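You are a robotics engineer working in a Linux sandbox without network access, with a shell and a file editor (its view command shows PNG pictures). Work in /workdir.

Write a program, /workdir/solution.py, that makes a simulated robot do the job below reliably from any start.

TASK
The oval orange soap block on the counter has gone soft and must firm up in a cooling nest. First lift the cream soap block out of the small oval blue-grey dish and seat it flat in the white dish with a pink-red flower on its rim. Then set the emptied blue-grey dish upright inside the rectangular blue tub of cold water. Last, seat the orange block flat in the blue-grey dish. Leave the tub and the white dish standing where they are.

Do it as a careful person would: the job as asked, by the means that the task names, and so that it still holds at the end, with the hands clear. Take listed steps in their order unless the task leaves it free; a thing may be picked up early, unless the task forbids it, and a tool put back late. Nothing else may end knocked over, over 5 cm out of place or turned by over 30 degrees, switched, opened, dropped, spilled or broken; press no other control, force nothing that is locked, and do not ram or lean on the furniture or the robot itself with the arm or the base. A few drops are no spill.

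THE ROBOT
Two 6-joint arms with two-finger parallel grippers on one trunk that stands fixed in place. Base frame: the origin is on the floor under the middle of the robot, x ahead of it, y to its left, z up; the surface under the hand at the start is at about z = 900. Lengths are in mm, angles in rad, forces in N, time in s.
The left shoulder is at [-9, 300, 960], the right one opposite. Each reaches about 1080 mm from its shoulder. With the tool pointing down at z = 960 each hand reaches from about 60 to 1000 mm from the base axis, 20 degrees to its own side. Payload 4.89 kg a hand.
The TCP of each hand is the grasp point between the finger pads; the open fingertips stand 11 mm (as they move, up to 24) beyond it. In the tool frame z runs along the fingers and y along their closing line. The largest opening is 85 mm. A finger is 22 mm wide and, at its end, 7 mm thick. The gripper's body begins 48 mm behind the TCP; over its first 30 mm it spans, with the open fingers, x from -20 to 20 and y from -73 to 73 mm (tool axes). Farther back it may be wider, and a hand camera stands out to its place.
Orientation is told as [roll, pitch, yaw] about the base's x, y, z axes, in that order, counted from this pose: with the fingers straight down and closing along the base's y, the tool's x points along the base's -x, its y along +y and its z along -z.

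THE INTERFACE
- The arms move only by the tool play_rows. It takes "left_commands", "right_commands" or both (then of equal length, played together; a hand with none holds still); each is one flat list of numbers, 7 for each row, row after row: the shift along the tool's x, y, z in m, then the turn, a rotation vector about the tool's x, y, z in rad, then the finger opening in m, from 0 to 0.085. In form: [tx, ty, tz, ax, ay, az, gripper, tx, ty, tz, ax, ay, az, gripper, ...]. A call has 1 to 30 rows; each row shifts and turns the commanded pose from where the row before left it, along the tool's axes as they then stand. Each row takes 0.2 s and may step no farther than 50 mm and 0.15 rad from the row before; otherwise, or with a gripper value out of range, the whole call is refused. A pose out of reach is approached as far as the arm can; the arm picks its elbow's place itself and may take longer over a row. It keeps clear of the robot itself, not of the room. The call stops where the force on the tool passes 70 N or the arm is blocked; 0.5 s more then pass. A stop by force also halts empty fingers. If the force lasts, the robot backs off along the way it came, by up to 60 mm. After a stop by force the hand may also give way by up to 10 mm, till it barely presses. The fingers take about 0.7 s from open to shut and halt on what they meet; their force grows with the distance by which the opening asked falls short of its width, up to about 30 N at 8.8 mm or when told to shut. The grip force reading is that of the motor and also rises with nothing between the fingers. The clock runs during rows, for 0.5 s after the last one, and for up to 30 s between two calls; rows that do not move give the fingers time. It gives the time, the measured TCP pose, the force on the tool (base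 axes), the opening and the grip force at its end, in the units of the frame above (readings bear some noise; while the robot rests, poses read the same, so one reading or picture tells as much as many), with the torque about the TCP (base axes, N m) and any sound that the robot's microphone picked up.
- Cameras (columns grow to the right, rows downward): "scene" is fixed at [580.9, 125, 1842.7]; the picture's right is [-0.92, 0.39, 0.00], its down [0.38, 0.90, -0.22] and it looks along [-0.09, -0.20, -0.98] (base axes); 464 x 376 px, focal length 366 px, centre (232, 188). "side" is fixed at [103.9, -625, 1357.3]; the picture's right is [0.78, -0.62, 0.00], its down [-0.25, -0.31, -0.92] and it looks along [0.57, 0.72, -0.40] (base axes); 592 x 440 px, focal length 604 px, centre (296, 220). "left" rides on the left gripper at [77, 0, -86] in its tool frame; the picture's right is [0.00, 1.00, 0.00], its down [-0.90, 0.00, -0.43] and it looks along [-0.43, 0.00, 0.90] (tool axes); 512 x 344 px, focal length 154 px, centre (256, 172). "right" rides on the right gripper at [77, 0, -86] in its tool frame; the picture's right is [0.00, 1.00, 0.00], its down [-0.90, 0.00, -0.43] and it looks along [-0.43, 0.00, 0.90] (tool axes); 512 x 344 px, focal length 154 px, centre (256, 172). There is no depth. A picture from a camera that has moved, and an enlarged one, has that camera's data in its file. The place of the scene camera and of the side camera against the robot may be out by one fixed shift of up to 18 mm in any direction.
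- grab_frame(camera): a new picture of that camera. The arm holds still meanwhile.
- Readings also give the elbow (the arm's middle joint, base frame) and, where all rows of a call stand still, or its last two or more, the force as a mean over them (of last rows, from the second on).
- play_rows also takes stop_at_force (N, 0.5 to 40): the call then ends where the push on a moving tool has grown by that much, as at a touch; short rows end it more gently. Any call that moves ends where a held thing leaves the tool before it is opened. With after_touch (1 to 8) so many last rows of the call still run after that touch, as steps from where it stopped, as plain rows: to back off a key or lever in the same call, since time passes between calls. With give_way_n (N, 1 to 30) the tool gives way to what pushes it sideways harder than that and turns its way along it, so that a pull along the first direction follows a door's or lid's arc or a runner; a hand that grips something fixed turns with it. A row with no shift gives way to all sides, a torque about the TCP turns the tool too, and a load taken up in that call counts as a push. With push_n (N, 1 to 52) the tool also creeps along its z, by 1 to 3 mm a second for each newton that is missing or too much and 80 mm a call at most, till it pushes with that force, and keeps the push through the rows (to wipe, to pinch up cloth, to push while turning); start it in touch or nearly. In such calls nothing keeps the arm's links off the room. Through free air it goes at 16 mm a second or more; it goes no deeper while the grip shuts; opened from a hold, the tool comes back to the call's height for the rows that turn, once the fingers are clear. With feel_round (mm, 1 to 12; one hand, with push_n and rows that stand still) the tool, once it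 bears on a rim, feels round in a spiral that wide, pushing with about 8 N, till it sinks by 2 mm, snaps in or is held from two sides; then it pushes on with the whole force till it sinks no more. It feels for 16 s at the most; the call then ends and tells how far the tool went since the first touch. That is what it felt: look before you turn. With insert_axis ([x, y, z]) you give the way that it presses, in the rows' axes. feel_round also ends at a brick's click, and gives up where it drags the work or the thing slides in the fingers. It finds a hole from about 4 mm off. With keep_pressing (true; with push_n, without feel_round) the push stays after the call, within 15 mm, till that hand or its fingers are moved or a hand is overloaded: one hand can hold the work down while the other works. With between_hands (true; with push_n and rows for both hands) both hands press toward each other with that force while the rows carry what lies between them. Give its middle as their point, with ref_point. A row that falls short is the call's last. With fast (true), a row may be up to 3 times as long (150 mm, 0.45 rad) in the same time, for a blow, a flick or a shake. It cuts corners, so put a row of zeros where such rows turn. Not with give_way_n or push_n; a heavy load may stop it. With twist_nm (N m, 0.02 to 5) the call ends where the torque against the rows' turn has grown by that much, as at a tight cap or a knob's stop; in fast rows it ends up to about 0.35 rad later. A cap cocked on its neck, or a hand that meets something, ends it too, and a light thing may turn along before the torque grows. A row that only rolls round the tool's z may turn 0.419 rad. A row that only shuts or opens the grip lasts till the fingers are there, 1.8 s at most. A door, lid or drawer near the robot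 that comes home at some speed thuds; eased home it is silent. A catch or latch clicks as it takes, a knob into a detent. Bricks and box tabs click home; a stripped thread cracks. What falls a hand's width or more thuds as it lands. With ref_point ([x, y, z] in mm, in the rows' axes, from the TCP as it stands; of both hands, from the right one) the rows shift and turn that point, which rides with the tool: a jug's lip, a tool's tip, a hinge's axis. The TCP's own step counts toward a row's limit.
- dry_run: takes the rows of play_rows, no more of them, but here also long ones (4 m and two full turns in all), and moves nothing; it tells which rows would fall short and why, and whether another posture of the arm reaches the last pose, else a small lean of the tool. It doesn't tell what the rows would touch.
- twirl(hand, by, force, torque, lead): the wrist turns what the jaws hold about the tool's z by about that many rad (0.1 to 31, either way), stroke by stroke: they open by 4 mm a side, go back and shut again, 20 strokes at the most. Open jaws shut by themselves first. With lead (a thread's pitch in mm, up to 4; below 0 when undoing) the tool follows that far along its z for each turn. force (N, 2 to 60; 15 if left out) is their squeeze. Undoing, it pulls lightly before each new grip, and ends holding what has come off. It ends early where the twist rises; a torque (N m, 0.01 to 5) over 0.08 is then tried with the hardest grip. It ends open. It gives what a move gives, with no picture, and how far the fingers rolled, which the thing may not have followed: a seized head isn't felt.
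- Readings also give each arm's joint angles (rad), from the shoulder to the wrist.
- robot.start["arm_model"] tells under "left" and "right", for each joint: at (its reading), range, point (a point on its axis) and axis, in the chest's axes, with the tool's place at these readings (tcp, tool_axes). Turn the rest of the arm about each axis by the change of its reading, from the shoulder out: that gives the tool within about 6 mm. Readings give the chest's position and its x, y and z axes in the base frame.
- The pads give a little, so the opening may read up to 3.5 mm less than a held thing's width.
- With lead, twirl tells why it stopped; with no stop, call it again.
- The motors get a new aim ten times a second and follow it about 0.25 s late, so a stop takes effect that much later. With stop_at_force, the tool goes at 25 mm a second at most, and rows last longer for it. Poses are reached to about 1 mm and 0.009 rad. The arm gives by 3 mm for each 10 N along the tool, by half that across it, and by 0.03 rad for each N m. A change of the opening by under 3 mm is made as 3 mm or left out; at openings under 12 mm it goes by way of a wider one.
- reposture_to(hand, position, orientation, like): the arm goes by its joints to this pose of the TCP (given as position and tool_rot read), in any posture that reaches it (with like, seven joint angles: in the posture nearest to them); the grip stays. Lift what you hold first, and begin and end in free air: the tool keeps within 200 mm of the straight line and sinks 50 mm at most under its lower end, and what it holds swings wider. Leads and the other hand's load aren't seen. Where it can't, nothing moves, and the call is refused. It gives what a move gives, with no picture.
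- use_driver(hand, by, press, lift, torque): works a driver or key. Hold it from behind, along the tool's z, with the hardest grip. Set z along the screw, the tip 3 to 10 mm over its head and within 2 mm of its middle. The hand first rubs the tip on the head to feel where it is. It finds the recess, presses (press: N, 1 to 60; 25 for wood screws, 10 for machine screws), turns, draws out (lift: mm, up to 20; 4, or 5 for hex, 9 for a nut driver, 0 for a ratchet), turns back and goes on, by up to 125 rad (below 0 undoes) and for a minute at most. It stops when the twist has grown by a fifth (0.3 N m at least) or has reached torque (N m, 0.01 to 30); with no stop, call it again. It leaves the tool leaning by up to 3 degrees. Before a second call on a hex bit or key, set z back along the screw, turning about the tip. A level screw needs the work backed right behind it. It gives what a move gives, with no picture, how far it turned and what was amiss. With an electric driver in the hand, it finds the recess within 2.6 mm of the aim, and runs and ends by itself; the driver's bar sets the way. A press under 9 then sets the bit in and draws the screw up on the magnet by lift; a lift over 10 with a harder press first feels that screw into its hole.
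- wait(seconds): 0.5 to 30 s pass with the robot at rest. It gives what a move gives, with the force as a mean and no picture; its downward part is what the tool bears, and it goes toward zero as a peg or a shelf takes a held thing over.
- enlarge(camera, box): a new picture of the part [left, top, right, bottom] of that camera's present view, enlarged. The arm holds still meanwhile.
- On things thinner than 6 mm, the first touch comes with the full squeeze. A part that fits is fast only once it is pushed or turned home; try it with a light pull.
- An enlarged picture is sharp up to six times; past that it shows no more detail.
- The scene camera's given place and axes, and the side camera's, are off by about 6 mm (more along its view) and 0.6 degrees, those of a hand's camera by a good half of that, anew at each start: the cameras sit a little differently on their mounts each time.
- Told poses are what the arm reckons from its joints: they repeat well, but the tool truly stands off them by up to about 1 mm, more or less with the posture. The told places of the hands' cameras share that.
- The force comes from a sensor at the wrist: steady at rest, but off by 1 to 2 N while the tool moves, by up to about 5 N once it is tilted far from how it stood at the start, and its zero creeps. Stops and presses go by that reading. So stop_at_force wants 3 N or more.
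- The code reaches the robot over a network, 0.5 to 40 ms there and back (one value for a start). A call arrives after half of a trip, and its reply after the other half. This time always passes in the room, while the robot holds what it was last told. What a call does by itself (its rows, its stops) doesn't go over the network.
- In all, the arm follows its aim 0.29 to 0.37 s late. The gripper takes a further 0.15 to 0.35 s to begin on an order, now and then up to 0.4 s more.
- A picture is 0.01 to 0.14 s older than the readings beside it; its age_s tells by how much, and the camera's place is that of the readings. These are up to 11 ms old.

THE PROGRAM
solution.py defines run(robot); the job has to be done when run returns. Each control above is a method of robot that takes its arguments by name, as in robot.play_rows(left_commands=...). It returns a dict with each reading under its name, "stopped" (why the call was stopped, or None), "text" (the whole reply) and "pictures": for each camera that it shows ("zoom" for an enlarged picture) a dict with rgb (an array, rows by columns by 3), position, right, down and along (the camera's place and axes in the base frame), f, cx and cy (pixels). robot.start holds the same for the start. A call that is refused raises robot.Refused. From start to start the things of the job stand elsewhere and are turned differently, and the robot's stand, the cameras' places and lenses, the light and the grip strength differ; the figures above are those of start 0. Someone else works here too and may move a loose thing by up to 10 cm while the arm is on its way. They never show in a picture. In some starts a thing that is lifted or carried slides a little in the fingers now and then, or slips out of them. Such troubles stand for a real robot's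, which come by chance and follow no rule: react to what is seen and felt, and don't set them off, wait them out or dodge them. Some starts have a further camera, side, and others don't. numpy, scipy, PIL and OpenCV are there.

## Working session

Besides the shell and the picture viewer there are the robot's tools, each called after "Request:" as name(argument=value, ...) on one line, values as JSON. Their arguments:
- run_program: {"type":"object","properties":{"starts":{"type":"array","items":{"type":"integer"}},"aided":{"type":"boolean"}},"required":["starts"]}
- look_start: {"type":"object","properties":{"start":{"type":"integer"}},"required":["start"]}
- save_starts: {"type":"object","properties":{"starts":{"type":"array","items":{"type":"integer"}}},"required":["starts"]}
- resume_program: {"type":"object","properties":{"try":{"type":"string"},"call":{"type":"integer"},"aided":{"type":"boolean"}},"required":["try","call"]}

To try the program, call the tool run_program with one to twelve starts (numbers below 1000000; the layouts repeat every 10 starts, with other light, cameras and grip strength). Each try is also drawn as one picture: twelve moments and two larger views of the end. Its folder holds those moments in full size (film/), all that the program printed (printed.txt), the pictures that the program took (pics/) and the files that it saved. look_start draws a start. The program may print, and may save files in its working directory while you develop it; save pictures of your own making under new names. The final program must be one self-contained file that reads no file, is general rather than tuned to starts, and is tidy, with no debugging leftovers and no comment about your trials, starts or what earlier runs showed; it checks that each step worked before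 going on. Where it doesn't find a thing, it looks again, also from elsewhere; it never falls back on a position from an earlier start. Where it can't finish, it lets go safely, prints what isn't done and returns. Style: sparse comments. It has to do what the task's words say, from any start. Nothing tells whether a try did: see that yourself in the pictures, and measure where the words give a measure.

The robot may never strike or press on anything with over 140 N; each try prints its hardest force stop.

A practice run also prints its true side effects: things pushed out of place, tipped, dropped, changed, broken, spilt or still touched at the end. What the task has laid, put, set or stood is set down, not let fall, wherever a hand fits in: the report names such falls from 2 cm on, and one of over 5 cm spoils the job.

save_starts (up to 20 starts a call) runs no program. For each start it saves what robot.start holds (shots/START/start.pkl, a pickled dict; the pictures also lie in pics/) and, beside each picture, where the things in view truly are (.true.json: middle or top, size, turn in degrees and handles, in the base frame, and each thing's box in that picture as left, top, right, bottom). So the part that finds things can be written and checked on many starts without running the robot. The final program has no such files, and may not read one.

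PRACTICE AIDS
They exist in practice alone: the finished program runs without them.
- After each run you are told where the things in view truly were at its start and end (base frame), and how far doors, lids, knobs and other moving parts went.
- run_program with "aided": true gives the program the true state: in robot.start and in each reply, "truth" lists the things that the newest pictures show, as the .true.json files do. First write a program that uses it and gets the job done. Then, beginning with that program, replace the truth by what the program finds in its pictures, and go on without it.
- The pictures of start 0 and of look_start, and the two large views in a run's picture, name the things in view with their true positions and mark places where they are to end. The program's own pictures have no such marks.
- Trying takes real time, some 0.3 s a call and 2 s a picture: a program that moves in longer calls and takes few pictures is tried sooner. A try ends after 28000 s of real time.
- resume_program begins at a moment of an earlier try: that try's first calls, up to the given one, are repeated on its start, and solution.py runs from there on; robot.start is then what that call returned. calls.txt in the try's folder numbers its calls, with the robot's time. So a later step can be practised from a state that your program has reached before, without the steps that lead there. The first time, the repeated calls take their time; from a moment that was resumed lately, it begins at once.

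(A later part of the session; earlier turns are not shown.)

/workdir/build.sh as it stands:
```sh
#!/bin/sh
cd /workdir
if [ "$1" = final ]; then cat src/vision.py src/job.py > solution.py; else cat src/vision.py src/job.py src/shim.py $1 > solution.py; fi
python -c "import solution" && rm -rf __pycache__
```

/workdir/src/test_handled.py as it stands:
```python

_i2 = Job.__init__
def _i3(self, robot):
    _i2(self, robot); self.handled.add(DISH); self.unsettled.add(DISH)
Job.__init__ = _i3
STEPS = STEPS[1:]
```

View /workdir/out/m.png

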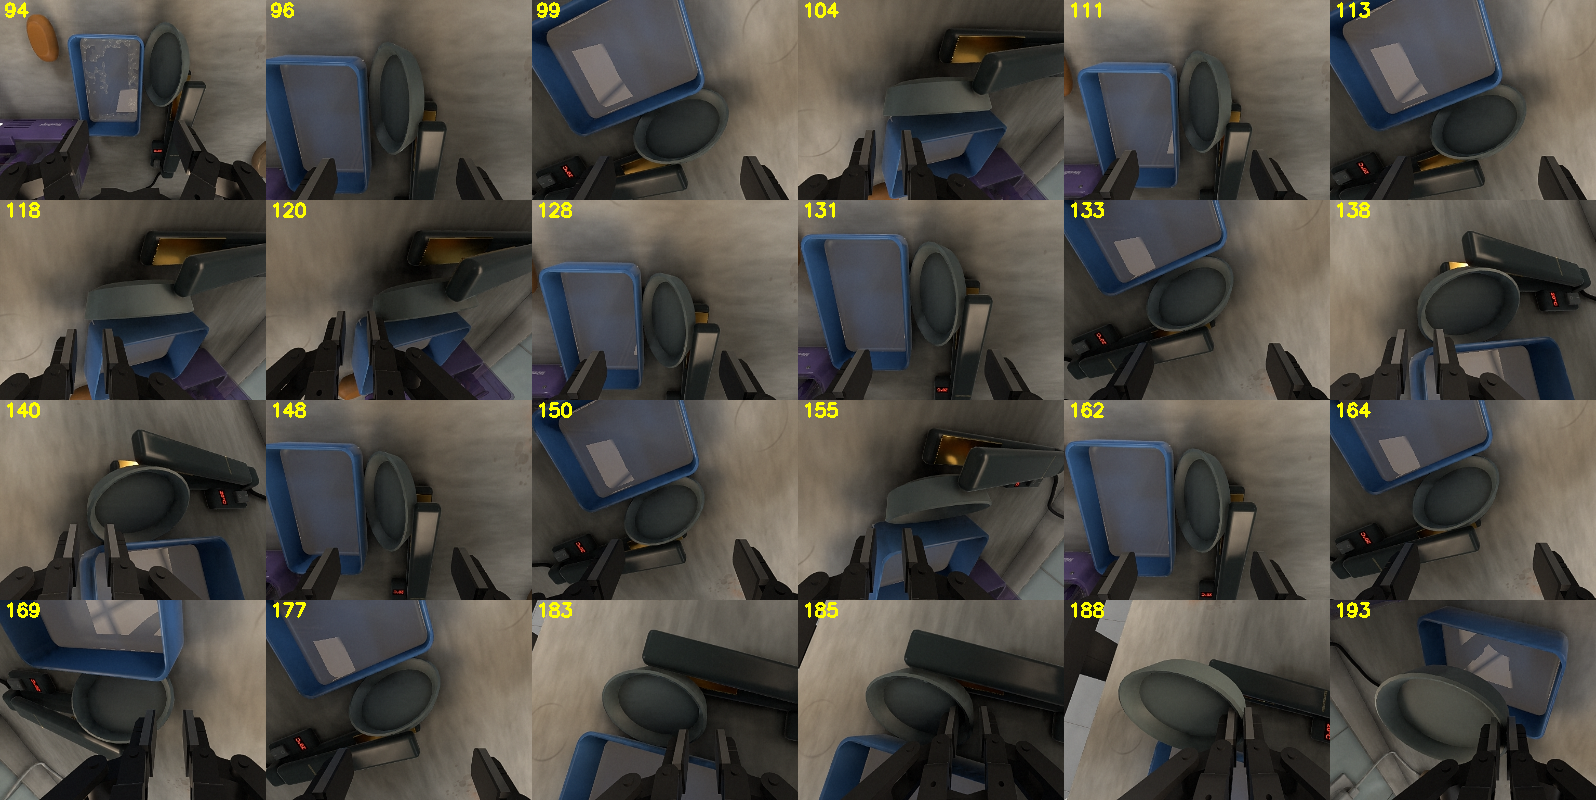

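```bash
cd /workdir; ./build.sh src/test_handled.py
```

```text
(no output)
```

Request:
resume_program(try="028_start3310", call=74, aided=true)

```text
start 3310: the program ran to its end; ended at 251 s after 118 calls; force stops 0; side effects: none; picture: runs/029_start3310/film.png
truly, at the start (base frame, mm): milk soap bar middle [580.0, 20.0, 929.0], turned 178.0 degrees; flower dish top [631.0, 224.0, 906.0], turned 108.0 degrees; soap dish middle [580.0, 20.0, 914.0], turned 90.0 degrees; tablet tub top [691.0, -216.0, 904.0], turned 177.0 degrees; honey soap bar middle [618.0, -327.0, 915.0], turned 4.0 degrees; grey dish top [580.0, 20.0, 916.0], turned 90.0 degrees; flowered soap dish middle [631.0, 224.0, 912.0], turned 108.0 degrees; make-up sponge middle [569.0, 320.0, 914.0]; laundry tablet tub middle [691.0, -216.0, 925.0], turned 177.0 degrees; heated roller middle [802.0, -329.0, 973.0], turned -90.0 degrees; clothes peg jaw middle [517.0, -447.0, 905.0], turned to -0.0 degrees (shut 0.0, open 11.0); clothes peg middle [522.0, -452.0, 905.0], turned -130.0 degrees; heated roller middle [679.0, -460.0, 929.0], turned -90.0 degrees; make-up mirror head middle [869.0, 210.0, 1150.0], turned to 0.0 degrees (shut -35.0, open 35.0); heated roller middle [802.0, -383.0, 973.0], turned -90.0 degrees; roller heater lid middle [828.0, -410.0, 1007.0], turned to -0.0 degrees (shut 0.0, open 100.0)
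truly, at the end (base frame, mm): milk soap bar middle [630.0, 224.0, 919.0], turned -161.0 degrees; flower dish top [631.0, 224.0, 906.0], turned 108.0 degrees; soap dish middle [702.0, -225.0, 918.0], turned 89.0 degrees; tablet tub top [692.0, -225.0, 904.0], turned 180.0 degrees; honey soap bar middle [701.0, -226.0, 935.0], turned -2.0 degrees; grey dish top [702.0, -225.0, 920.0], turned 89.0 degrees; clothes peg jaw middle [517.0, -447.0, 905.0], turned to -0.0 degrees (shut 0.0, open 11.0); clothes peg middle [522.0, -452.0, 905.0], turned -130.0 degrees; make-up sponge middle [569.0, 320.0, 914.0]; mask spatula middle [548.0, 520.0, 902.0], turned -85.0 degrees; clothes peg jaw middle [546.0, -551.0, 905.0], turned to -0.0 degrees (shut 0.0, open 11.0); clothes peg middle [552.0, -549.0, 905.0], turned -70.0 degrees; face powder compact lid middle [648.0, 440.0, 915.0], turned to -0.0 degrees (shut 0.0, open 150.0); mixing cup middle [569.0, 590.0, 935.0], turned -90.0 degrees; face powder compact middle [649.0, 440.0, 905.0], turned -78.0 degrees; heated roller middle [679.0, -460.0, 929.0], turned -90.0 degrees
truly, parts that move: clothes peg jaw turns from 0 (shut) to 11 (open) degrees: -0 at the start, -0 to -0 on the way, -0 at the end; make-up mirror head turns from -35 (shut) to 35 (open) degrees: 0 at the start, 0 to 0 on the way, 0 at the end; roller heater lid turns from 0 (shut) to 100 (open) degrees: -0 at the start, -0 to -0 on the way, -0 at the end; face powder compact lid turns from 0 (shut) to 150 (open) degrees: -0 at the start, -0 to -0 on the way, -0 at the end; clothes peg jaw turns from 0 (shut) to 11 (open) degrees: -0 at the start, -0 to -0 on the way, -0 at the end; clothes peg jaw turns from 0 (shut) to 11 (open) degrees: -0 at the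 start, -0 to -0 on the way, -0 at the end; make-up mirror switch turns from -7 (shut) to 7 (open) degrees: -7 at the start, -7 to -7 on the way, -7 at the end; straightener top arm turns from 0 (shut) to 9 (open) degrees: 9 at the start, 9 to 9 on the way, 9 at the end
Done: blue-grey dish into the blue tub
Done: orange soap into the blue-grey dish
```

```bash
cd /workdir; cp out/solution_final_a.py solution.py; d=$(ls -d runs/* | tail -1); echo $d; grep -E "blue-grey|STOP" $d/log.txt | sed 's/  */ /g' | cut -c1-165 | head -48
```

```text
runs/029_start3310
 101.0 #5 match (blue-grey) -> [610.5 -55.5 969.5 y128.9 t44.8] s0.20 e0.40 c0.49 v1.00 ERR [-46.8 60.5 48.7] y-55.1 tt50
 122.5 #14 match (blue-grey) -> [637.3 -94.0 961.4 y-1.8 t80.6] s0.26 e0.41 c0.63 v0.82 ERR [-17.9 17.9 32.8] y-5.8 tt50
 124.1 #15 match (blue-grey) -> [651.9 -145.2 931.9 y-169.5 t53.1] s0.18 e0.36 c0.51 v1.00 ERR [-4.6 -7.8 9.4] y6.5 tt50
 125.7 #16 match (blue-grey) -> [675.4 -149.1 894.8 y-0.1 t51.9] s0.18 e0.39 c0.48 v1.00 ERR [ 16.5 -12.2 -27.4] y-4.1 tt50
 128.8 #17 match (blue-grey) -> [656.8 -138.3 915.1 y1.9 t14.8] s0.16 e0.37 c0.44 v1.00 ERR [ 0. -8.8 -2.1] y-2.1 tt50
 128.8 #17 locate (blue-grey) -> [656.8 -138.3 915.1 y1.9 t14.8] ERR [ 0. -8.8 -2.1] y-2.1 tt50
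 128.8 #18 plan (blue-grey blue) -> (G0 0.0) pick [6, 8, 163, 153] put [14, 47, 15, 47, 67, 14, 144, 15]
 140.7 #19 still_there (blue-grey) -> False known ERR [ 0. -8.8 -2.1] y-2.1 tt50
 140.7 #19 reach (blue-grey G0) -> False gap 20.0 [ 581.5 -120.3 992.3][ 0.3 -0.3 -1.6]
 140.7 #19 pick (blue-grey G0) -> False gap 20.0 [ 581.5 -120.3 992.3][ 0.3 -0.3 -1.6]
 147.5 #22 match (blue-grey) -> [674.8 -149.0 891.1 y0.9 t56.7] s0.18 e0.39 c0.46 v1.00 ERR [ 15.9 -11.4 -32.1] y-3.1 tt50
 150.6 #23 match (blue-grey) -> [657.7 -137.8 913.4 y0.1 t15.4] s0.16 e0.36 c0.44 v1.00 ERR [ 0.6 -8.2 -3.8] y-3.9 tt50
 150.6 #23 locate (blue-grey) -> [657.7 -137.8 913.4 y0.1 t15.4] ERR [ 0.6 -8.2 -3.8] y-3.9 tt50
 150.6 #24 plan (blue-grey blue) -> (G0 0.0) pick [5, 6, 151, 136] put [14, 47, 15, 47, 67, 14, 144, 15]
 162.9 #25 still_there (blue-grey) -> True known ERR [ 0.6 -8.2 -3.8] y-3.9 tt50
 165.3 STOP stopped in row 9 (right hand): the force right [592.8, -124.8, 959.1] [-0.2, -0.8, -0.2]
 165.3 #26 still_there (blue-grey) -> True known ERR [-23.4 -5.2 -1.8] y-7.9 tt41
 167.1 #26 reach (blue-grey G0) -> False gap 20.0 [ 577.4 -114.1 1000.2][ 0.3 -0.3 -1.6]
 167.1 #26 pick (blue-grey G0) -> False gap 20.0 [ 577.4 -114.1 1000.2][ 0.3 -0.3 -1.6]
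 173.8 #29 match (blue-grey) -> [680.0 -120.8 917.4 y4.5 t39.8] s0.26 e0.50 c0.52 v1.00 ERR [-0.6 -0.9 -0.6] y-3.5 tt41
 177.0 #30 match (blue-grey) -> [680.5 -120.8 916.2 y3.5 t37.5] s0.23 e0.47 c0.49 v1.00 ERR [-0.3 -0.5 -1.4] y-4.5 tt41
 177.0 #30 locate (blue-grey) -> [680.5 -120.8 916.2 y3.5 t37.5] ERR [-0.3 -0.5 -1.4] y-4.5 tt41
 177.0 #31 plan (blue-grey blue) -> (G0 0.0) pick [127, 190, 128, 133] put [14, 31, 17, 25, 79, 10, 156, 11]
 190.6 #32 still_there (blue-grey) -> True known ERR [-0.3 -0.5 -1.4] y-4.5 tt41
 193.2 #33 still_there (blue-grey) -> True known ERR [-0.3 -0.5 -1.4] y-4.5 tt41
 193.2 #33 reach (blue-grey G0) -> True gap 20.0 [ 621.4 -148.6 941.2][ 0.4 0.6 -1.4]
 194.6 #33 pick (blue-grey G0) -> True gap 8.8 [ 621.4 -148.8 942. ][ 0.4 0.6 -1.4]
 206.6 STOP stopped in row 9 (right hand): the force right [644.7, -225.2, 942.7] [-0.2, 0.0, 0.9]
 214.4 #40 match (blue-grey) -> [701.0 -226.7 904.0 y-1.4 t0.0] s0.35 e0.45 c0.79 v1.00 ERR [-1. -1.7 0.3] y-0.4 tt0
 214.4 #40 verify (blue-grey blue) -> True gap 84.8 [ 692.2 -225.2 1049.8][0. 0. 0.]
 214.4 #40 transfer (blue-grey blue) -> None gap 84.8 [ 692.2 -225.2 1049.8][0. 0. 0.]
 216.1 #42 match (blue-grey) -> [701.0 -226.7 904.0 y-1.4 t0.0] s0.34 e0.43 c0.79 v1.00 ERR [-1. -1.7 0.3] y-0.4 tt0
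 218.4 #45 plan (orange blue-grey) -> (G0 0.0) pick [3, 13, 542, 2] put [22, 540, 70, 27, 540, 22, 27, 70]
 233.9 #50 still_there (blue-grey) -> True known ERR [-1. -1.7 0.3] y-0.4 tt0
 236.5 #52 still_there (blue-grey) -> True known ERR [-1. -1.7 0.3] y-0.4 tt0
 240.4 STOP stopped in row 8 (right hand): the force right [700.0, -226.0, 949.1] [0.2, -0.4, 1.1]
 240.4 #52 lower (blue-grey) -> True gap 37.9 [ 700. -226. 949.1][ 0. 0. -0.]
 240.4 #52 place (blue-grey G0) -> True gap 37.9 [ 700. -226. 949.1][ 0. 0. -0.]
 245.8 #53 match (blue-grey) -> [701.2 -226.5 904.0 y-1.4 t0.0] s0.31 e0.43 c0.71 v1.00 ERR [-0.8 -1.5 0.3] y-0.4 tt0
 245.8 #54 verify (orange blue-grey) -> True gap 85.3 [ 700.5 -227.2 1050.1][ 0. -0. 0.]
 245.8 #54 transfer (orange blue-grey) -> None gap 85.3 [ 700.5 -227.2 1050.1][ 0. -0. 0.]
 245.8 #55 match (blue-grey) -> [701.2 -226.5 904.0 y-1.4 t0.0] s0.30 e0.43 c0.72 v1.00 ERR [-0.8 -1.5 0.3] y-0.4 tt0
 245.8 #56 verify (orange blue-grey) -> True gap 85.3 [ 700.5 -227.2 1050.1][ 0. -0. 0.]
 245.8 #58 match (blue-grey) -> [701.2 -226.5 904.0 y-1.4 t0.0] s0.31 e0.44 c0.71 v1.00 ERR [-0.8 -1.5 0.3] y-0.4 tt0
 245.8 #58 verify (blue-grey blue) -> True gap 85.3 [ 700.5 -227.2 1050.1][ 0. -0. 0.]
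```

```bash
cd /workdir && md5sum solution.py out/solution_final_a.py && wc -l solution.py && ls && ls -d */028* 2>/dev/null | head -20
```

```text
34ef0aed9cbf3d953f6ec6e34f97d2f9  solution.py
34ef0aed9cbf3d953f6ec6e34f97d2f9  out/solution_final_a.py
1146 solution.py
build.sh
out
pics
runs
shots
solution.py
src
start0
tools
runs/028_start3310
runs/028_start3421
runs/028_start3532
runs/028_start3643
runs/028_start3754
runs/028_start3865
runs/028_start3976
runs/028_start4087
runs/028_start4198
runs/028_start4209
```

```bash
cd /workdir && cat solution.py | sed -n 1,520p
```

```text
"""Cooling nest: cream soap into the flowered dish, grey dish into the tub, orange soap into the grey dish.

Things are found by matching shape models to the hand cameras' pictures. Lengths in mm, angles in rad.
"""
from dataclasses import dataclass
from itertools import product

import cv2
import numpy as np
from scipy.spatial.transform import Rotation

COUNTER = 900.0
UP = np.array([0.0, 0.0, 1.0])

# (log R/G, log B/G) against the bare counter, the spread about that hue, and how pale glare may make it
COLOURS = {
    "cream": ((0.02, -0.10), 0.03, 0.7),
    "orange": ((0.33, -0.45), 0.09, 0.65),
    "grey": ((-0.12, 0.05), 0.045, 0.7),
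    "blue": ((-0.42, 0.40), 0.13, 0.6),
    "leaf": ((-0.26, -0.25), 0.10, 0.35),
    "flower": ((0.80, 0.16), 0.16, 0.25),
}


# ---------------------------------------------------------------- geometry

def turn(vector):
    return Rotation.from_rotvec(vector).as_matrix()


def wrap(angle, period=2 * np.pi):
    return (angle + period / 2) % period - period / 2


@dataclass
class Pose:
    p: np.ndarray
    R: np.ndarray

    @staticmethod
    def flat(x, y, z, yaw):
        return Pose(np.array([x, y, z], float), turn(UP * yaw))

    def __matmul__(self, other):
        if isinstance(other, Pose):
            return Pose(self.p + self.R @ other.p, self.R @ other.R)
        return np.asarray(other) @ self.R.T + self.p

    def inverse(self):
        return Pose(-self.R.T @ self.p, self.R.T)

    def shifted(self, by):
        return Pose(self.p + by, self.R)

    def at_height(self, z):
        return Pose(np.array([self.p[0], self.p[1], z]), self.R)

    def levelled(self):
        return Pose.flat(*self.p, self.yaw)

    def tipped(self, roll, pitch):
        return Pose(self.p, self.R @ turn([roll, pitch, 0]))

    def backed(self, distance):
        return self.shifted(-distance * self.R[:, 2])

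    def differs(self, other, shift, angle):
        turned = Rotation.from_matrix(self.R.T @ other.R).magnitude()
        return np.linalg.norm(self.p - other.p) > shift or turned > angle

    @property
    def yaw(self):
        return np.arctan2(self.R[1, 0], self.R[0, 0])

    @property
    def tilt(self):
        return np.arccos(min(1.0, abs(self.R[2, 2])))


def oval(a, b, z, power=2.0, centre=(0.0, 0.0), angle=0.0, spacing=3.0):
    """Evenly spaced points on a level superellipse."""
    t = np.linspace(0, 2 * np.pi, 361)
    radius = (np.abs(np.cos(t) / a) ** power + np.abs(np.sin(t) / b) ** power) ** (-1 / power)
    points = np.c_[radius * np.cos(t + angle) + centre[0], radius * np.sin(t + angle) + centre[1], np.full(361, z)]
    return resample(points, spacing)


def rounded_box(a, b, z, corner, spacing=4.0):
    t = (np.arange(41) % 40 + 0.5) * np.pi / 20
    x = np.sign(np.cos(t)) * (a - corner) + corner * np.cos(t)
    y = np.sign(np.sin(t)) * (b - corner) + corner * np.sin(t)
    return resample(np.c_[x, y, np.full(41, z)], spacing)


def resample(loop, spacing, measure=None):
    """Even points along a closed line; `measure` gives the coordinates in which they are to be even."""
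    steps = np.linalg.norm(np.diff(loop if measure is None else measure, axis=0), axis=1)
    along = np.r_[0, np.cumsum(steps)]
    at = np.linspace(0, along[-1], max(8, int(along[-1] / spacing)), endpoint=False)
    return np.stack([np.interp(at, along, loop[:, k]) for k in range(3)], 1)


def with_tangents(loops):
    points = np.concatenate(loops)
    tangents = np.concatenate([np.roll(loop, -1, 0) - np.roll(loop, 1, 0) for loop in loops])
    return points, tangents / np.linalg.norm(tangents, axis=1, keepdims=True)


# ---------------------------------------------------------------- things

@dataclass(eq=False)
class Shape:
    """Origin in the middle of the underside (of a soap: of its body), x along the length."""
    name: str
    half: tuple
    rest: float      # height of the origin over what the thing stands on
    level: float     # height of the main outline
    body: np.ndarray
    lines: list      # sharp edges seen from above, the main outline first; none on a soap
    patches: list    # (colour, points); together they tell the thing by its colours
    surround: np.ndarray
    enough: float    # the score from which a match counts
    period: float = np.pi
    floor: float = 0.0
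    opening: tuple = None  # the oval through which lower lines are seen


def soap_shape(name, colour, a, b, half_height, taper):
    heights = np.sin(np.linspace(-1, 1, 13) * 1.2) / np.sin(1.2)
    scales = 1 - taper * heights ** 2
    body = np.concatenate([oval(a * s, b * s, z * half_height, 2.6, spacing=2.0) for z, s in zip(heights, scales)])
    inside = np.concatenate([oval(a * s, b * s, 0.0, 2.6) for s in (0.3, 0.6, 0.85)])
    return Shape(name, (a, b), half_height, 0.0, body, [], [(colour, inside)], oval(a + 9, b + 9, 0.0, 2.6), 0.19)


def dish_shape():
    rim = oval(58.8, 40.7, 29.3)
    wall = np.concatenate([oval(54, 38.5, 29), oval(50, 35, 24), oval(45, 30, 22)])
    return Shape("blue-grey dish", (58, 41), 0.0, 30.0, np.r_[rim, oval(52, 35.6, 3.4)],
                 [rim, oval(55.6, 38.5, 31.3), oval(50, 33.7, 15)], [("grey", wall)], oval(66, 48, 29), 0.12,
                 floor=16.0, opening=(54, 37, 31))


def tub_shape():
    rim = rounded_box(80, 55.2, 49, 14)
    wall = np.r_[rounded_box(78.5, 53.5, 49, 12), rounded_box(76, 51, 46, 10)]
    return Shape("blue tub", (80, 55), 0.0, 49.0, np.r_[rim, rounded_box(80, 53.5, 3, 14)],
                 [rim, rounded_box(76.2, 51.7, 49.6, 11)], [("blue", wall)], rounded_box(90, 65, 49, 20), 0.2,
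                 floor=4.0)


def flowered_shape():
    leaves = [(18.5, 7, (55, -16.5), 0.91), (22.3, 8.9, (-42.6, -27.9), -0.55), (18, 6, (-60.5, -2), -1.45)]
    petals = [(11.2, 13.7, (26.2, -36.1), 0.16), (6.8, 8.5, (12.2, -39.5), 0.1)]

    def ovals(parts, z, scale):
        return [oval(a * scale, b * scale, z, 2.0, centre, angle) for a, b, centre, angle in parts]

    rim = oval(69.5, 45.5, 23)
    patches = [("leaf", np.concatenate(ovals(leaves, 24, 0.55))), ("flower", ovals(petals, 25, 0.55)[0])]
    return Shape("flowered dish", (69, 46), 0.0, 24.0, np.r_[rim, oval(60, 38, 2)],
                 [rim] + ovals(leaves, 24, 1.0) + ovals(petals, 25, 1.0), patches,
                 np.r_[oval(80, 60, 22), oval(35, 14, 22)], 0.14, period=2 * np.pi, floor=6.0)


CREAM = soap_shape("cream soap", "cream", 34.7, 20, 13, 0.36)
ORANGE = soap_shape("orange soap", "orange", 32, 19.5, 15, 0.33)
DISH, TUB, FLOWERED = dish_shape(), tub_shape(), flowered_shape()
DISH_ON_EDGE = soap_shape("dish on its long side, roughly", "grey", 56, 24, 38, 0.0)


# ---------------------------------------------------------------- gripper

def fingertip(gap):
    """How far the fingertips stand beyond the TCP; the fingers swing on links."""
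    return 57.15 * np.sqrt(1 - (gap / 114.3 - 0.098) ** 2) - 32.8


def gripper_parts(gap):
    """The gripper as convex parts in the tool frame: each two rectangles (half x, y from, y to, z)."""
    tip, pad = fingertip(gap), gap / 2
    sections = [((11, pad, pad + 7.5, tip), (11, pad, pad + 14, tip - 9)),
                ((11, pad, pad + 14, tip - 9), (13, pad, pad + 15, tip - 40)),
                ((19, pad, pad + 24, tip - 40), (20, pad, pad + 33, tip - 50)),
                ((20, pad, pad + 33, tip - 50), (20, 0, 73, -75))]
    parts = [np.array([[sx * x, side * y, z] for x, y0, y1, z in pair for y in (y0, y1) for sx in (-1, 1)], float)
             for pair in sections for side in (-1, 1)]
    palm = [[sx * x, sy * 40, z] for x, z in ((20, -48), (38, -85)) for sx in (-1, 1) for sy in (-1, 1)]
    return parts + [np.array(palm, float)]


# ---------------------------------------------------------------- pictures

def sample(image, uv):
    uv = np.asarray(uv, np.float32) - 0.5
    flat = uv.reshape(-1, uv.shape[-2], 2)
    out = cv2.remap(image, flat[..., 0], flat[..., 1], cv2.INTER_LINEAR, borderValue=0)
    return out.reshape(uv.shape[:-1] + image.shape[2:])


class View:
    """A picture with its camera, as colour and edge maps. `cast` is the counter's hue in that camera."""

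    def __init__(self, picture, cast=None, correction=0.0):
        axes = np.array([picture[k] for k in ("right", "down", "along")], float)
        self.position, self.axes = np.array(picture["position"], float) + correction, axes
        self.f, self.centre = picture["f"], np.array([picture["cx"], picture["cy"]], float)
        self.rgb = np.asarray(picture["rgb"], np.float32)
        self.visible = np.zeros(self.rgb.shape[:2], np.float32)
        self.visible[2:-2, 2:-2] = 1
        smooth = cv2.GaussianBlur(self.rgb, (0, 0), 0.8)
        self.burnt = np.clip((smooth.max(2) - 242) / 8, 0, 1)
        log = np.log(smooth + 12)
        self.light = log.mean(2)
        self.hue = log[..., ::2] - log[..., 1:2]
        self.cast = tint = self.commonest_hue() if cast is None else cast
        bare = (np.linalg.norm(self.hue - tint, axis=2) < 0.06) & (self.burnt == 0)
        if bare.mean() > 0.05:
            bare &= self.light >= np.median(self.light[bare])
            tint = np.median(self.hue[bare], 0)
        self.light -= np.median(self.light[bare]) if bare.any() else np.median(self.light)
        # all channels are cut off where the first one saturates, so that burnt-out parts have no hue
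        gains = np.insert(tint, 1, 0)
        log = np.minimum(log - gains, np.log(252 + 12, dtype=np.float32) - gains.max())
        self.hue = log[..., ::2] - log[..., 1:2]
        self.edges = self.edge_field()
        self.maps = {}

    def commonest_hue(self):
        """Of the brighter half of the working area."""
        xs, ys = np.meshgrid(np.arange(480, 800, 8), np.arange(-500, 500, 8))
        uv = self.project(np.c_[xs.ravel(), ys.ravel(), np.full(xs.size, COUNTER)])
        uv = uv[sample(self.visible, uv) > 0.99]
        burnt = sample(self.burnt, uv)
        uv = uv[burnt <= np.percentile(burnt, 15)]
        light = sample(self.light, uv)
        hues = sample(self.hue, uv)[light >= np.median(light)]
        hue = np.median(hues, 0)
        for spread in (0.1, 0.05, 0.03):
            hue = np.average(hues, 0, np.exp(-0.5 * ((hues - hue) ** 2).sum(1) / spread ** 2) + 1e-12)
        return hue.astype(np.float32)

    def edge_field(self):
        """Per pixel the edge's strength (0 to 1) along its doubled angle."""
        channels = np.dstack([self.light, 3.5 * cv2.GaussianBlur(self.hue, (0, 0), 0.8)])
        gx, gy = (cv2.Scharr(channels, -1, *d, scale=1 / 32) for d in ((1, 0), (0, 1)))
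        xx, yy, xy = (cv2.GaussianBlur(v.sum(2), (0, 0), 0.6) for v in (gx * gx, gy * gy, gx * gy))
        size = np.sqrt(xx + yy) + 1e-6
        strength = size / (cv2.dilate(size, np.ones((5, 5))) + 2 * np.median(size))
        return np.dstack([xx - yy, 2 * xy]) * (strength ** 2 / size ** 2)[..., None]

    def colour(self, name):
        if name not in self.maps:
            hue, spread, palest = COLOURS[name]
            hue = np.float32(hue)
            depth = np.clip(self.hue @ hue / (hue @ hue), palest, 1.4)
            off = self.hue - depth[..., None] * hue
            self.maps[name] = np.exp(-0.5 * (off ** 2).sum(2) / (spread * np.minimum(depth + 0.25, 1)) ** 2)
        return self.maps[name]

    def share(self, name, points, excuse=0.0):
        """How much of that colour the visible points show; nan if most are out of sight.

        `excuse` is how far burnt-out points are let off.
        """
        uv = self.project(points)
        visible, colour = sample(self.visible, uv), sample(self.colour(name), uv)
        weight = visible * (1 - excuse * sample(self.burnt, uv) * (1 - colour))
        return colour @ visible / weight.sum() if visible.mean() > 0.2 else np.nan

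    def project(self, points):
        d = (np.asarray(points) - self.position) @ self.axes.T
        return self.centre + self.f * d[..., :2] / np.maximum(d[..., 2:], 5.0)

    def scale(self, point):
        """Pixels per mm at that point."""
        return self.f / max(20.0, (point - self.position) @ self.axes[2])

    def hide(self, points, margin=2.0):
        """Leaves out what a convex body covers; returns the view."""
        hull = cv2.convexHull(np.clip(self.project(points), -9000, 9000).astype(np.int32))
        cv2.fillConvexPoly(self.visible, hull, 0)
        cv2.polylines(self.visible, [hull], True, 0, max(1, int(2 * margin * self.scale(points.mean(0)))))
        return self

    def contour(self, shape, pose):
        """The edges that the thing would show here: points and tangents in the base frame."""
        points = pose @ shape.body
        uv = self.project(points)
        hull = cv2.convexHull(uv.astype(np.float32), returnPoints=False)[:, 0]
        hull = np.r_[hull, hull[0]]
        silhouette = resample(points[hull], 2 * self.scale(pose.p), uv[hull])
        points, tangents = with_tangents([silhouette] + [pose @ line for line in shape.lines])
        if shape.opening is None:
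            return points, tangents
        a, b, z = shape.opening
        local, eye = pose.inverse() @ points, pose.inverse() @ self.position
        crossing = local + (eye - local) * ((z - local[:, 2]) / (eye[2] - local[:, 2]))[:, None]
        hidden = (local[:, 2] < z - 5) & (np.hypot(crossing[:, 0] / a, crossing[:, 1] / b) > 1)
        hidden[:len(silhouette)] = False
        return points[~hidden], tangents[~hidden]

    def profiles(self, points, tangents, offsets):
        """Edge strength across a contour at the offsets (px), how visible its points are, and their normals."""
        uv = self.project(points)
        along = self.project(points + 0.5 * tangents) - uv
        normal = along[:, ::-1] * [1, -1] / (np.linalg.norm(along, axis=1, keepdims=True) + 1e-9)
        doubled = np.c_[normal[:, 0] ** 2 - normal[:, 1] ** 2, 2 * normal[:, 0] * normal[:, 1]]
        across = uv[:, None] + offsets[:, None] * normal[:, None]
        strength = np.maximum((sample(self.edges, across) * doubled[:, None]).sum(2), 0)
        return strength * sample(self.visible, across), sample(self.visible, uv), normal


@dataclass
class Sighting:
    pose: Pose
    edge: float
    colour: float
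    seen: float

    @property
    def score(self):
        return self.edge * self.colour * min(1.0, self.seen / 0.5)


STANDING = np.array([30, 30, 0.6, 1e-4, 1e-4, 0.5])
LOOSE = np.array([30, 30, 15, 0.3, 0.3, 0.5])
UNMOVED = np.array([0.5, 0.5, 0.3, 0.003, 0.003, 0.01])
PINCHED = np.array([5, 0.7, 6, 0.08, 0.25, 0.05])


def fit(shape, views, start, freedom=STANDING, reach=2.5, frame=None):
    """Pulls the thing's edges onto those in the views.

    `freedom` is the likely shift along and turn about the axes of `frame`, by default the thing's own.
    """
    frame = frame or start
    pose, pivot = start, start.inverse() @ frame.p
    for width in np.r_[np.geomspace(reach, 0.6, 12), 0.6, 0.6]:
        centre = pose @ pivot
        moved = np.r_[(centre - frame.p) @ frame.R, Rotation.from_matrix(pose.R @ start.R.T).as_rotvec() @ frame.R]
        system, pull = np.diag(1 / freedom ** 2), -moved / freedom ** 2
        for view in views:
            points, tangents = view.contour(shape, pose)
            scale = view.scale(pose.p)
            sigma = max(width * scale, 0.8)
            offsets = np.linspace(-2.5, 2.5, 2 * int(2.5 * sigma) + 3) * sigma
            strength, _, normal = view.profiles(points, tangents, offsets)
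            votes = strength ** 2 * np.exp(-0.5 * (offsets / sigma) ** 2)
            best = votes.max(1)
            weight = best / (best + 0.1) * (scale / sigma) ** 2 / 4
            wanted = votes @ offsets / (votes.sum(1) + 1e-9) / scale
            motions = list(frame.R.T) + [np.cross(axis, points - centre) for axis in frame.R.T]
            uv = view.project(points)
            J = np.stack([((view.project(points + 0.01 * m) - uv) * normal).sum(1) for m in motions], 1) * 100 / scale
            system += J.T @ (J * weight[:, None])
            pull += 1.4 * J.T @ (wanted * weight)
        step = np.linalg.solve(system, pull)
        R = turn(frame.R @ step[3:]) @ pose.R
        pose = Pose(centre + frame.R @ step[:3] - R @ pivot, R)
    return judge(shape, views, pose)


def judge(shape, views, pose):
    edge, colour, seen = [], [], []
    surround = Pose.flat(*pose @ (shape.level * UP), pose.yaw) @ (shape.surround - shape.level * UP)
    for view in views:
        offsets = np.linspace(-1, 1, 5) * max(0.8 * view.scale(pose.p), 0.8)
        strength, visible, _ = view.profiles(*view.contour(shape, pose), offsets)
        edge.append((strength.max(1) * visible).sum() / (visible.sum() + 3))
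        seen.append(visible.mean())
        contrasts = [view.share(name, pose @ points, 0.85) - np.nan_to_num(view.share(name, surround))
                     for name, points in shape.patches]
        contrasts = [c for c in contrasts if np.isfinite(c)]
        colour.append(np.mean(contrasts) if contrasts else 0.3)
    return Sighting(pose, np.mean(edge), np.mean(colour), np.mean(seen))


def candidates(shape, view, centre, extent, foot=COUNTER, count=3, cell=2.0):
    """The likeliest level poses within `extent` (x, y) of `centre`, by matching a top view."""
    half = int((max(shape.half) + 35) / cell)
    xs, ys = (c + cell * np.arange(-int(e / cell) - half, int(e / cell) + half + 1) for c, e in zip(centre, extent))
    z = foot + shape.rest
    grid = np.stack(np.broadcast_arrays(xs[None], ys[:, None], z + shape.level), -1)
    uv = view.project(grid)
    visible = sample(view.visible, uv)
    blur = max(0.5, 0.5 * cell * view.scale(grid.mean((0, 1))))

    def top_view(image):
        return sample(cv2.GaussianBlur(image, (0, 0), blur), uv)

    colours = [top_view(view.colour(name)) * visible for name, _ in shape.patches]
    field = top_view(view.edges)
    angle = np.arctan2(field[..., 1], field[..., 0]) / 2
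    normal = [np.gradient(uv[..., 0], axis=k) * np.cos(angle) + np.gradient(uv[..., 1], axis=k) * np.sin(angle)
              for k in (1, 0)]
    doubled = 2 * np.arctan2(normal[1], normal[0])
    size = np.linalg.norm(field, axis=2) * visible
    edges = [(size * f(doubled)).astype(np.float32) for f in (np.cos, np.sin)]
    outline, tangents = with_tangents(shape.lines or [oval(*shape.half, 0.0, 2.6)])

    def stamp(points, weights):
        kernel = np.zeros((2 * half + 1, 2 * half + 1), np.float32)
        cells = np.rint(points[:, :2] / cell).astype(int) + half
        np.add.at(kernel, (cells[:, 1], cells[:, 0]), weights / len(points))
        return kernel

    yaws = np.arange(0, shape.period, np.pi / 20)
    scores = []
    for yaw in yaws:
        R = turn(UP * yaw)
        doubled = 2 * (np.arctan2(tangents[:, 1], tangents[:, 0]) + yaw) + np.pi
        terms = [(image, 2 * stamp(outline @ R.T, f(doubled))) for image, f in zip(edges, (np.cos, np.sin))]
        for image, (_, points) in zip(colours, shape.patches):
            terms.append((image, (stamp(points @ R.T, 1.0) - stamp(shape.surround @ R.T, 0.8)) / len(colours)))
        scores.append(sum(cv2.matchTemplate(image, kernel, cv2.TM_CCORR) for image, kernel in terms))
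    best, which = np.max(scores, 0), np.argmax(scores, 0)
    found = []
    for _ in range(count):
        row, col = np.unravel_index(np.argmax(best), best.shape)
        found.append(Pose.flat(xs[col + half], ys[row + half], z, yaws[which[row, col]]))
        cv2.circle(best, (int(col), int(row)), int(12 / cell), -9, -1)
    return found


def search(shape, view, centre, extent, foot=COUNTER, count=3, cell=2.0):
    poses = candidates(shape, view, centre, extent, foot, count, cell)
    return sorted((fit(shape, [view], pose) for pose in poses), key=lambda s: -s.score)


def sharpest(shape, views, starts, freedom, frame=None):
    fits = [fit(shape, views, start, freedom, 3.5, frame) for start in starts]
    best = max(fits, key=lambda s: s.edge * min(s.colour, 0.4))
    return fit(shape, views, best.pose, freedom, 1.5, frame)


def fit_askew(shape, views, level):
    """The best pose near a level one for a thing that may be propped up on something or lie on its side."""
    def near(model, view, foot):
        return candidates(model, view, level.p[:2], (50, 50), foot, 1)[0]

    tilts = [(0, 0), (0.35, 0), (-0.35, 0), (0, 0.35), (0, -0.35)]
    if shape is DISH:
        rims = [near(DISH, view, COUNTER + lift).shifted(DISH.level * UP) for view in views for lift in (18, 42)]
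        middle = near(DISH_ON_EDGE, views[0], level.p[2])
        starts = [rim.tipped(*tilt).backed(DISH.level) for rim in rims for tilt in tilts + [(0, 0.7), (0, -0.7)]]
        starts += [middle.tipped(roll, 0).backed(DISH.level / 2) for roll in (-1.3, -1.0, -0.7, 0.7, 1.0, 1.3)]
    else:
        ray = views[0].position - level.p
        starts = [level.shifted(ray * lift / ray[2]).tipped(*tilt)
                  for lift in (6, 20) for tilt in tilts + [(1.05, 0), (-1.05, 0), (np.pi / 2, 0)]]
    return sharpest(shape, views, starts, LOOSE)


def fit_held(shape, view, pads, pose):
    """The best pose for a thing that may have slid or swung between the pads since it was at `pose`."""
    slips = [Pose(np.array([x, 0, z], float), turn([0, swing, 0]))
             for z in (0, 4, 8) for x, swing in ((0, 0), (0, 0.25), (0, -0.25), (5, 0), (-5, 0))]
    return sharpest(shape, [view], [pads @ slip @ pads.inverse() @ pose for slip in slips], PINCHED, pads)


class Clutter:
    """Tells where something else may stand: nowhere along a ray that ends on the bare counter."""

    def __init__(self):
        self.records = []

    def add(self, view, things):
        """Takes a whole picture whose upper edge is toward the robot."""
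        smear = np.float32([0.8, -0.6])
        smeared = np.clip(view.hue @ smear, 0, 0.4) * (view.light > -0.35)
        taken = (np.linalg.norm(view.hue - smeared[..., None] * smear, axis=2) > 0.11) | (view.light < -1.1)
        counter_edge = np.argmax((view.visible * ~taken).mean(1) > 0.5)
        taken[:counter_edge] = False
        visible = view.visible.copy()
        for shape, pose in things.items():
            view.hide(pose @ shape.body, 7.0)
        taken = cv2.morphologyEx(taken * view.visible, cv2.MORPH_OPEN, np.ones((3, 3)))
        self.records.append((view, visible, cv2.dilate(taken, np.ones((5, 5)))))

    def count(self, points):
        """How many of the points may lie in something."""
        free, taken = np.zeros((2, len(points)), bool)
        for view, visible, occupied in self.records:
            uv = view.project(points)
            seen, hit = sample(visible, uv) > 0.5, sample(occupied, uv) > 0.5
            free |= seen & ~hit
            taken |= seen & hit
        return np.sum(taken & ~free)


# ---------------------------------------------------------------- robot

DOWN = np.diag([-1.0, 1.0, -1.0])
WIDE_OPEN = 85.0
LOOK_HEIGHT = COUNTER + 150     # of the TCP, for close looks and for travel
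SURVEY_HEIGHT = COUNTER + 290
CARRY_HEIGHT = COUNTER + 85     # of a carried thing's lowest point


def tool_pose(position, roll=0.0, pitch=0.0, yaw=0.0):
    return Pose(np.array(position, float), Rotation.from_euler("xyz", [roll, pitch, yaw]).as_matrix() @ DOWN)


def tool_angles(pose):
    return Rotation.from_matrix(pose.R @ DOWN).as_euler("xyz")


class Camera:
    def __init__(self, robot, name):
        self.robot, self.name = robot, name
        self.first = View(robot.start["pictures"][name], np.zeros(2, np.float32))
        self.cast = None

    def picture(self, point=None, radius=None):
        """The whole picture, or the part about a point as the camera stood at the start."""
        if point is None:
            return self.robot.grab_frame(camera=self.name)["pictures"][self.name]
        size = np.array(self.first.visible.shape[::-1])
```

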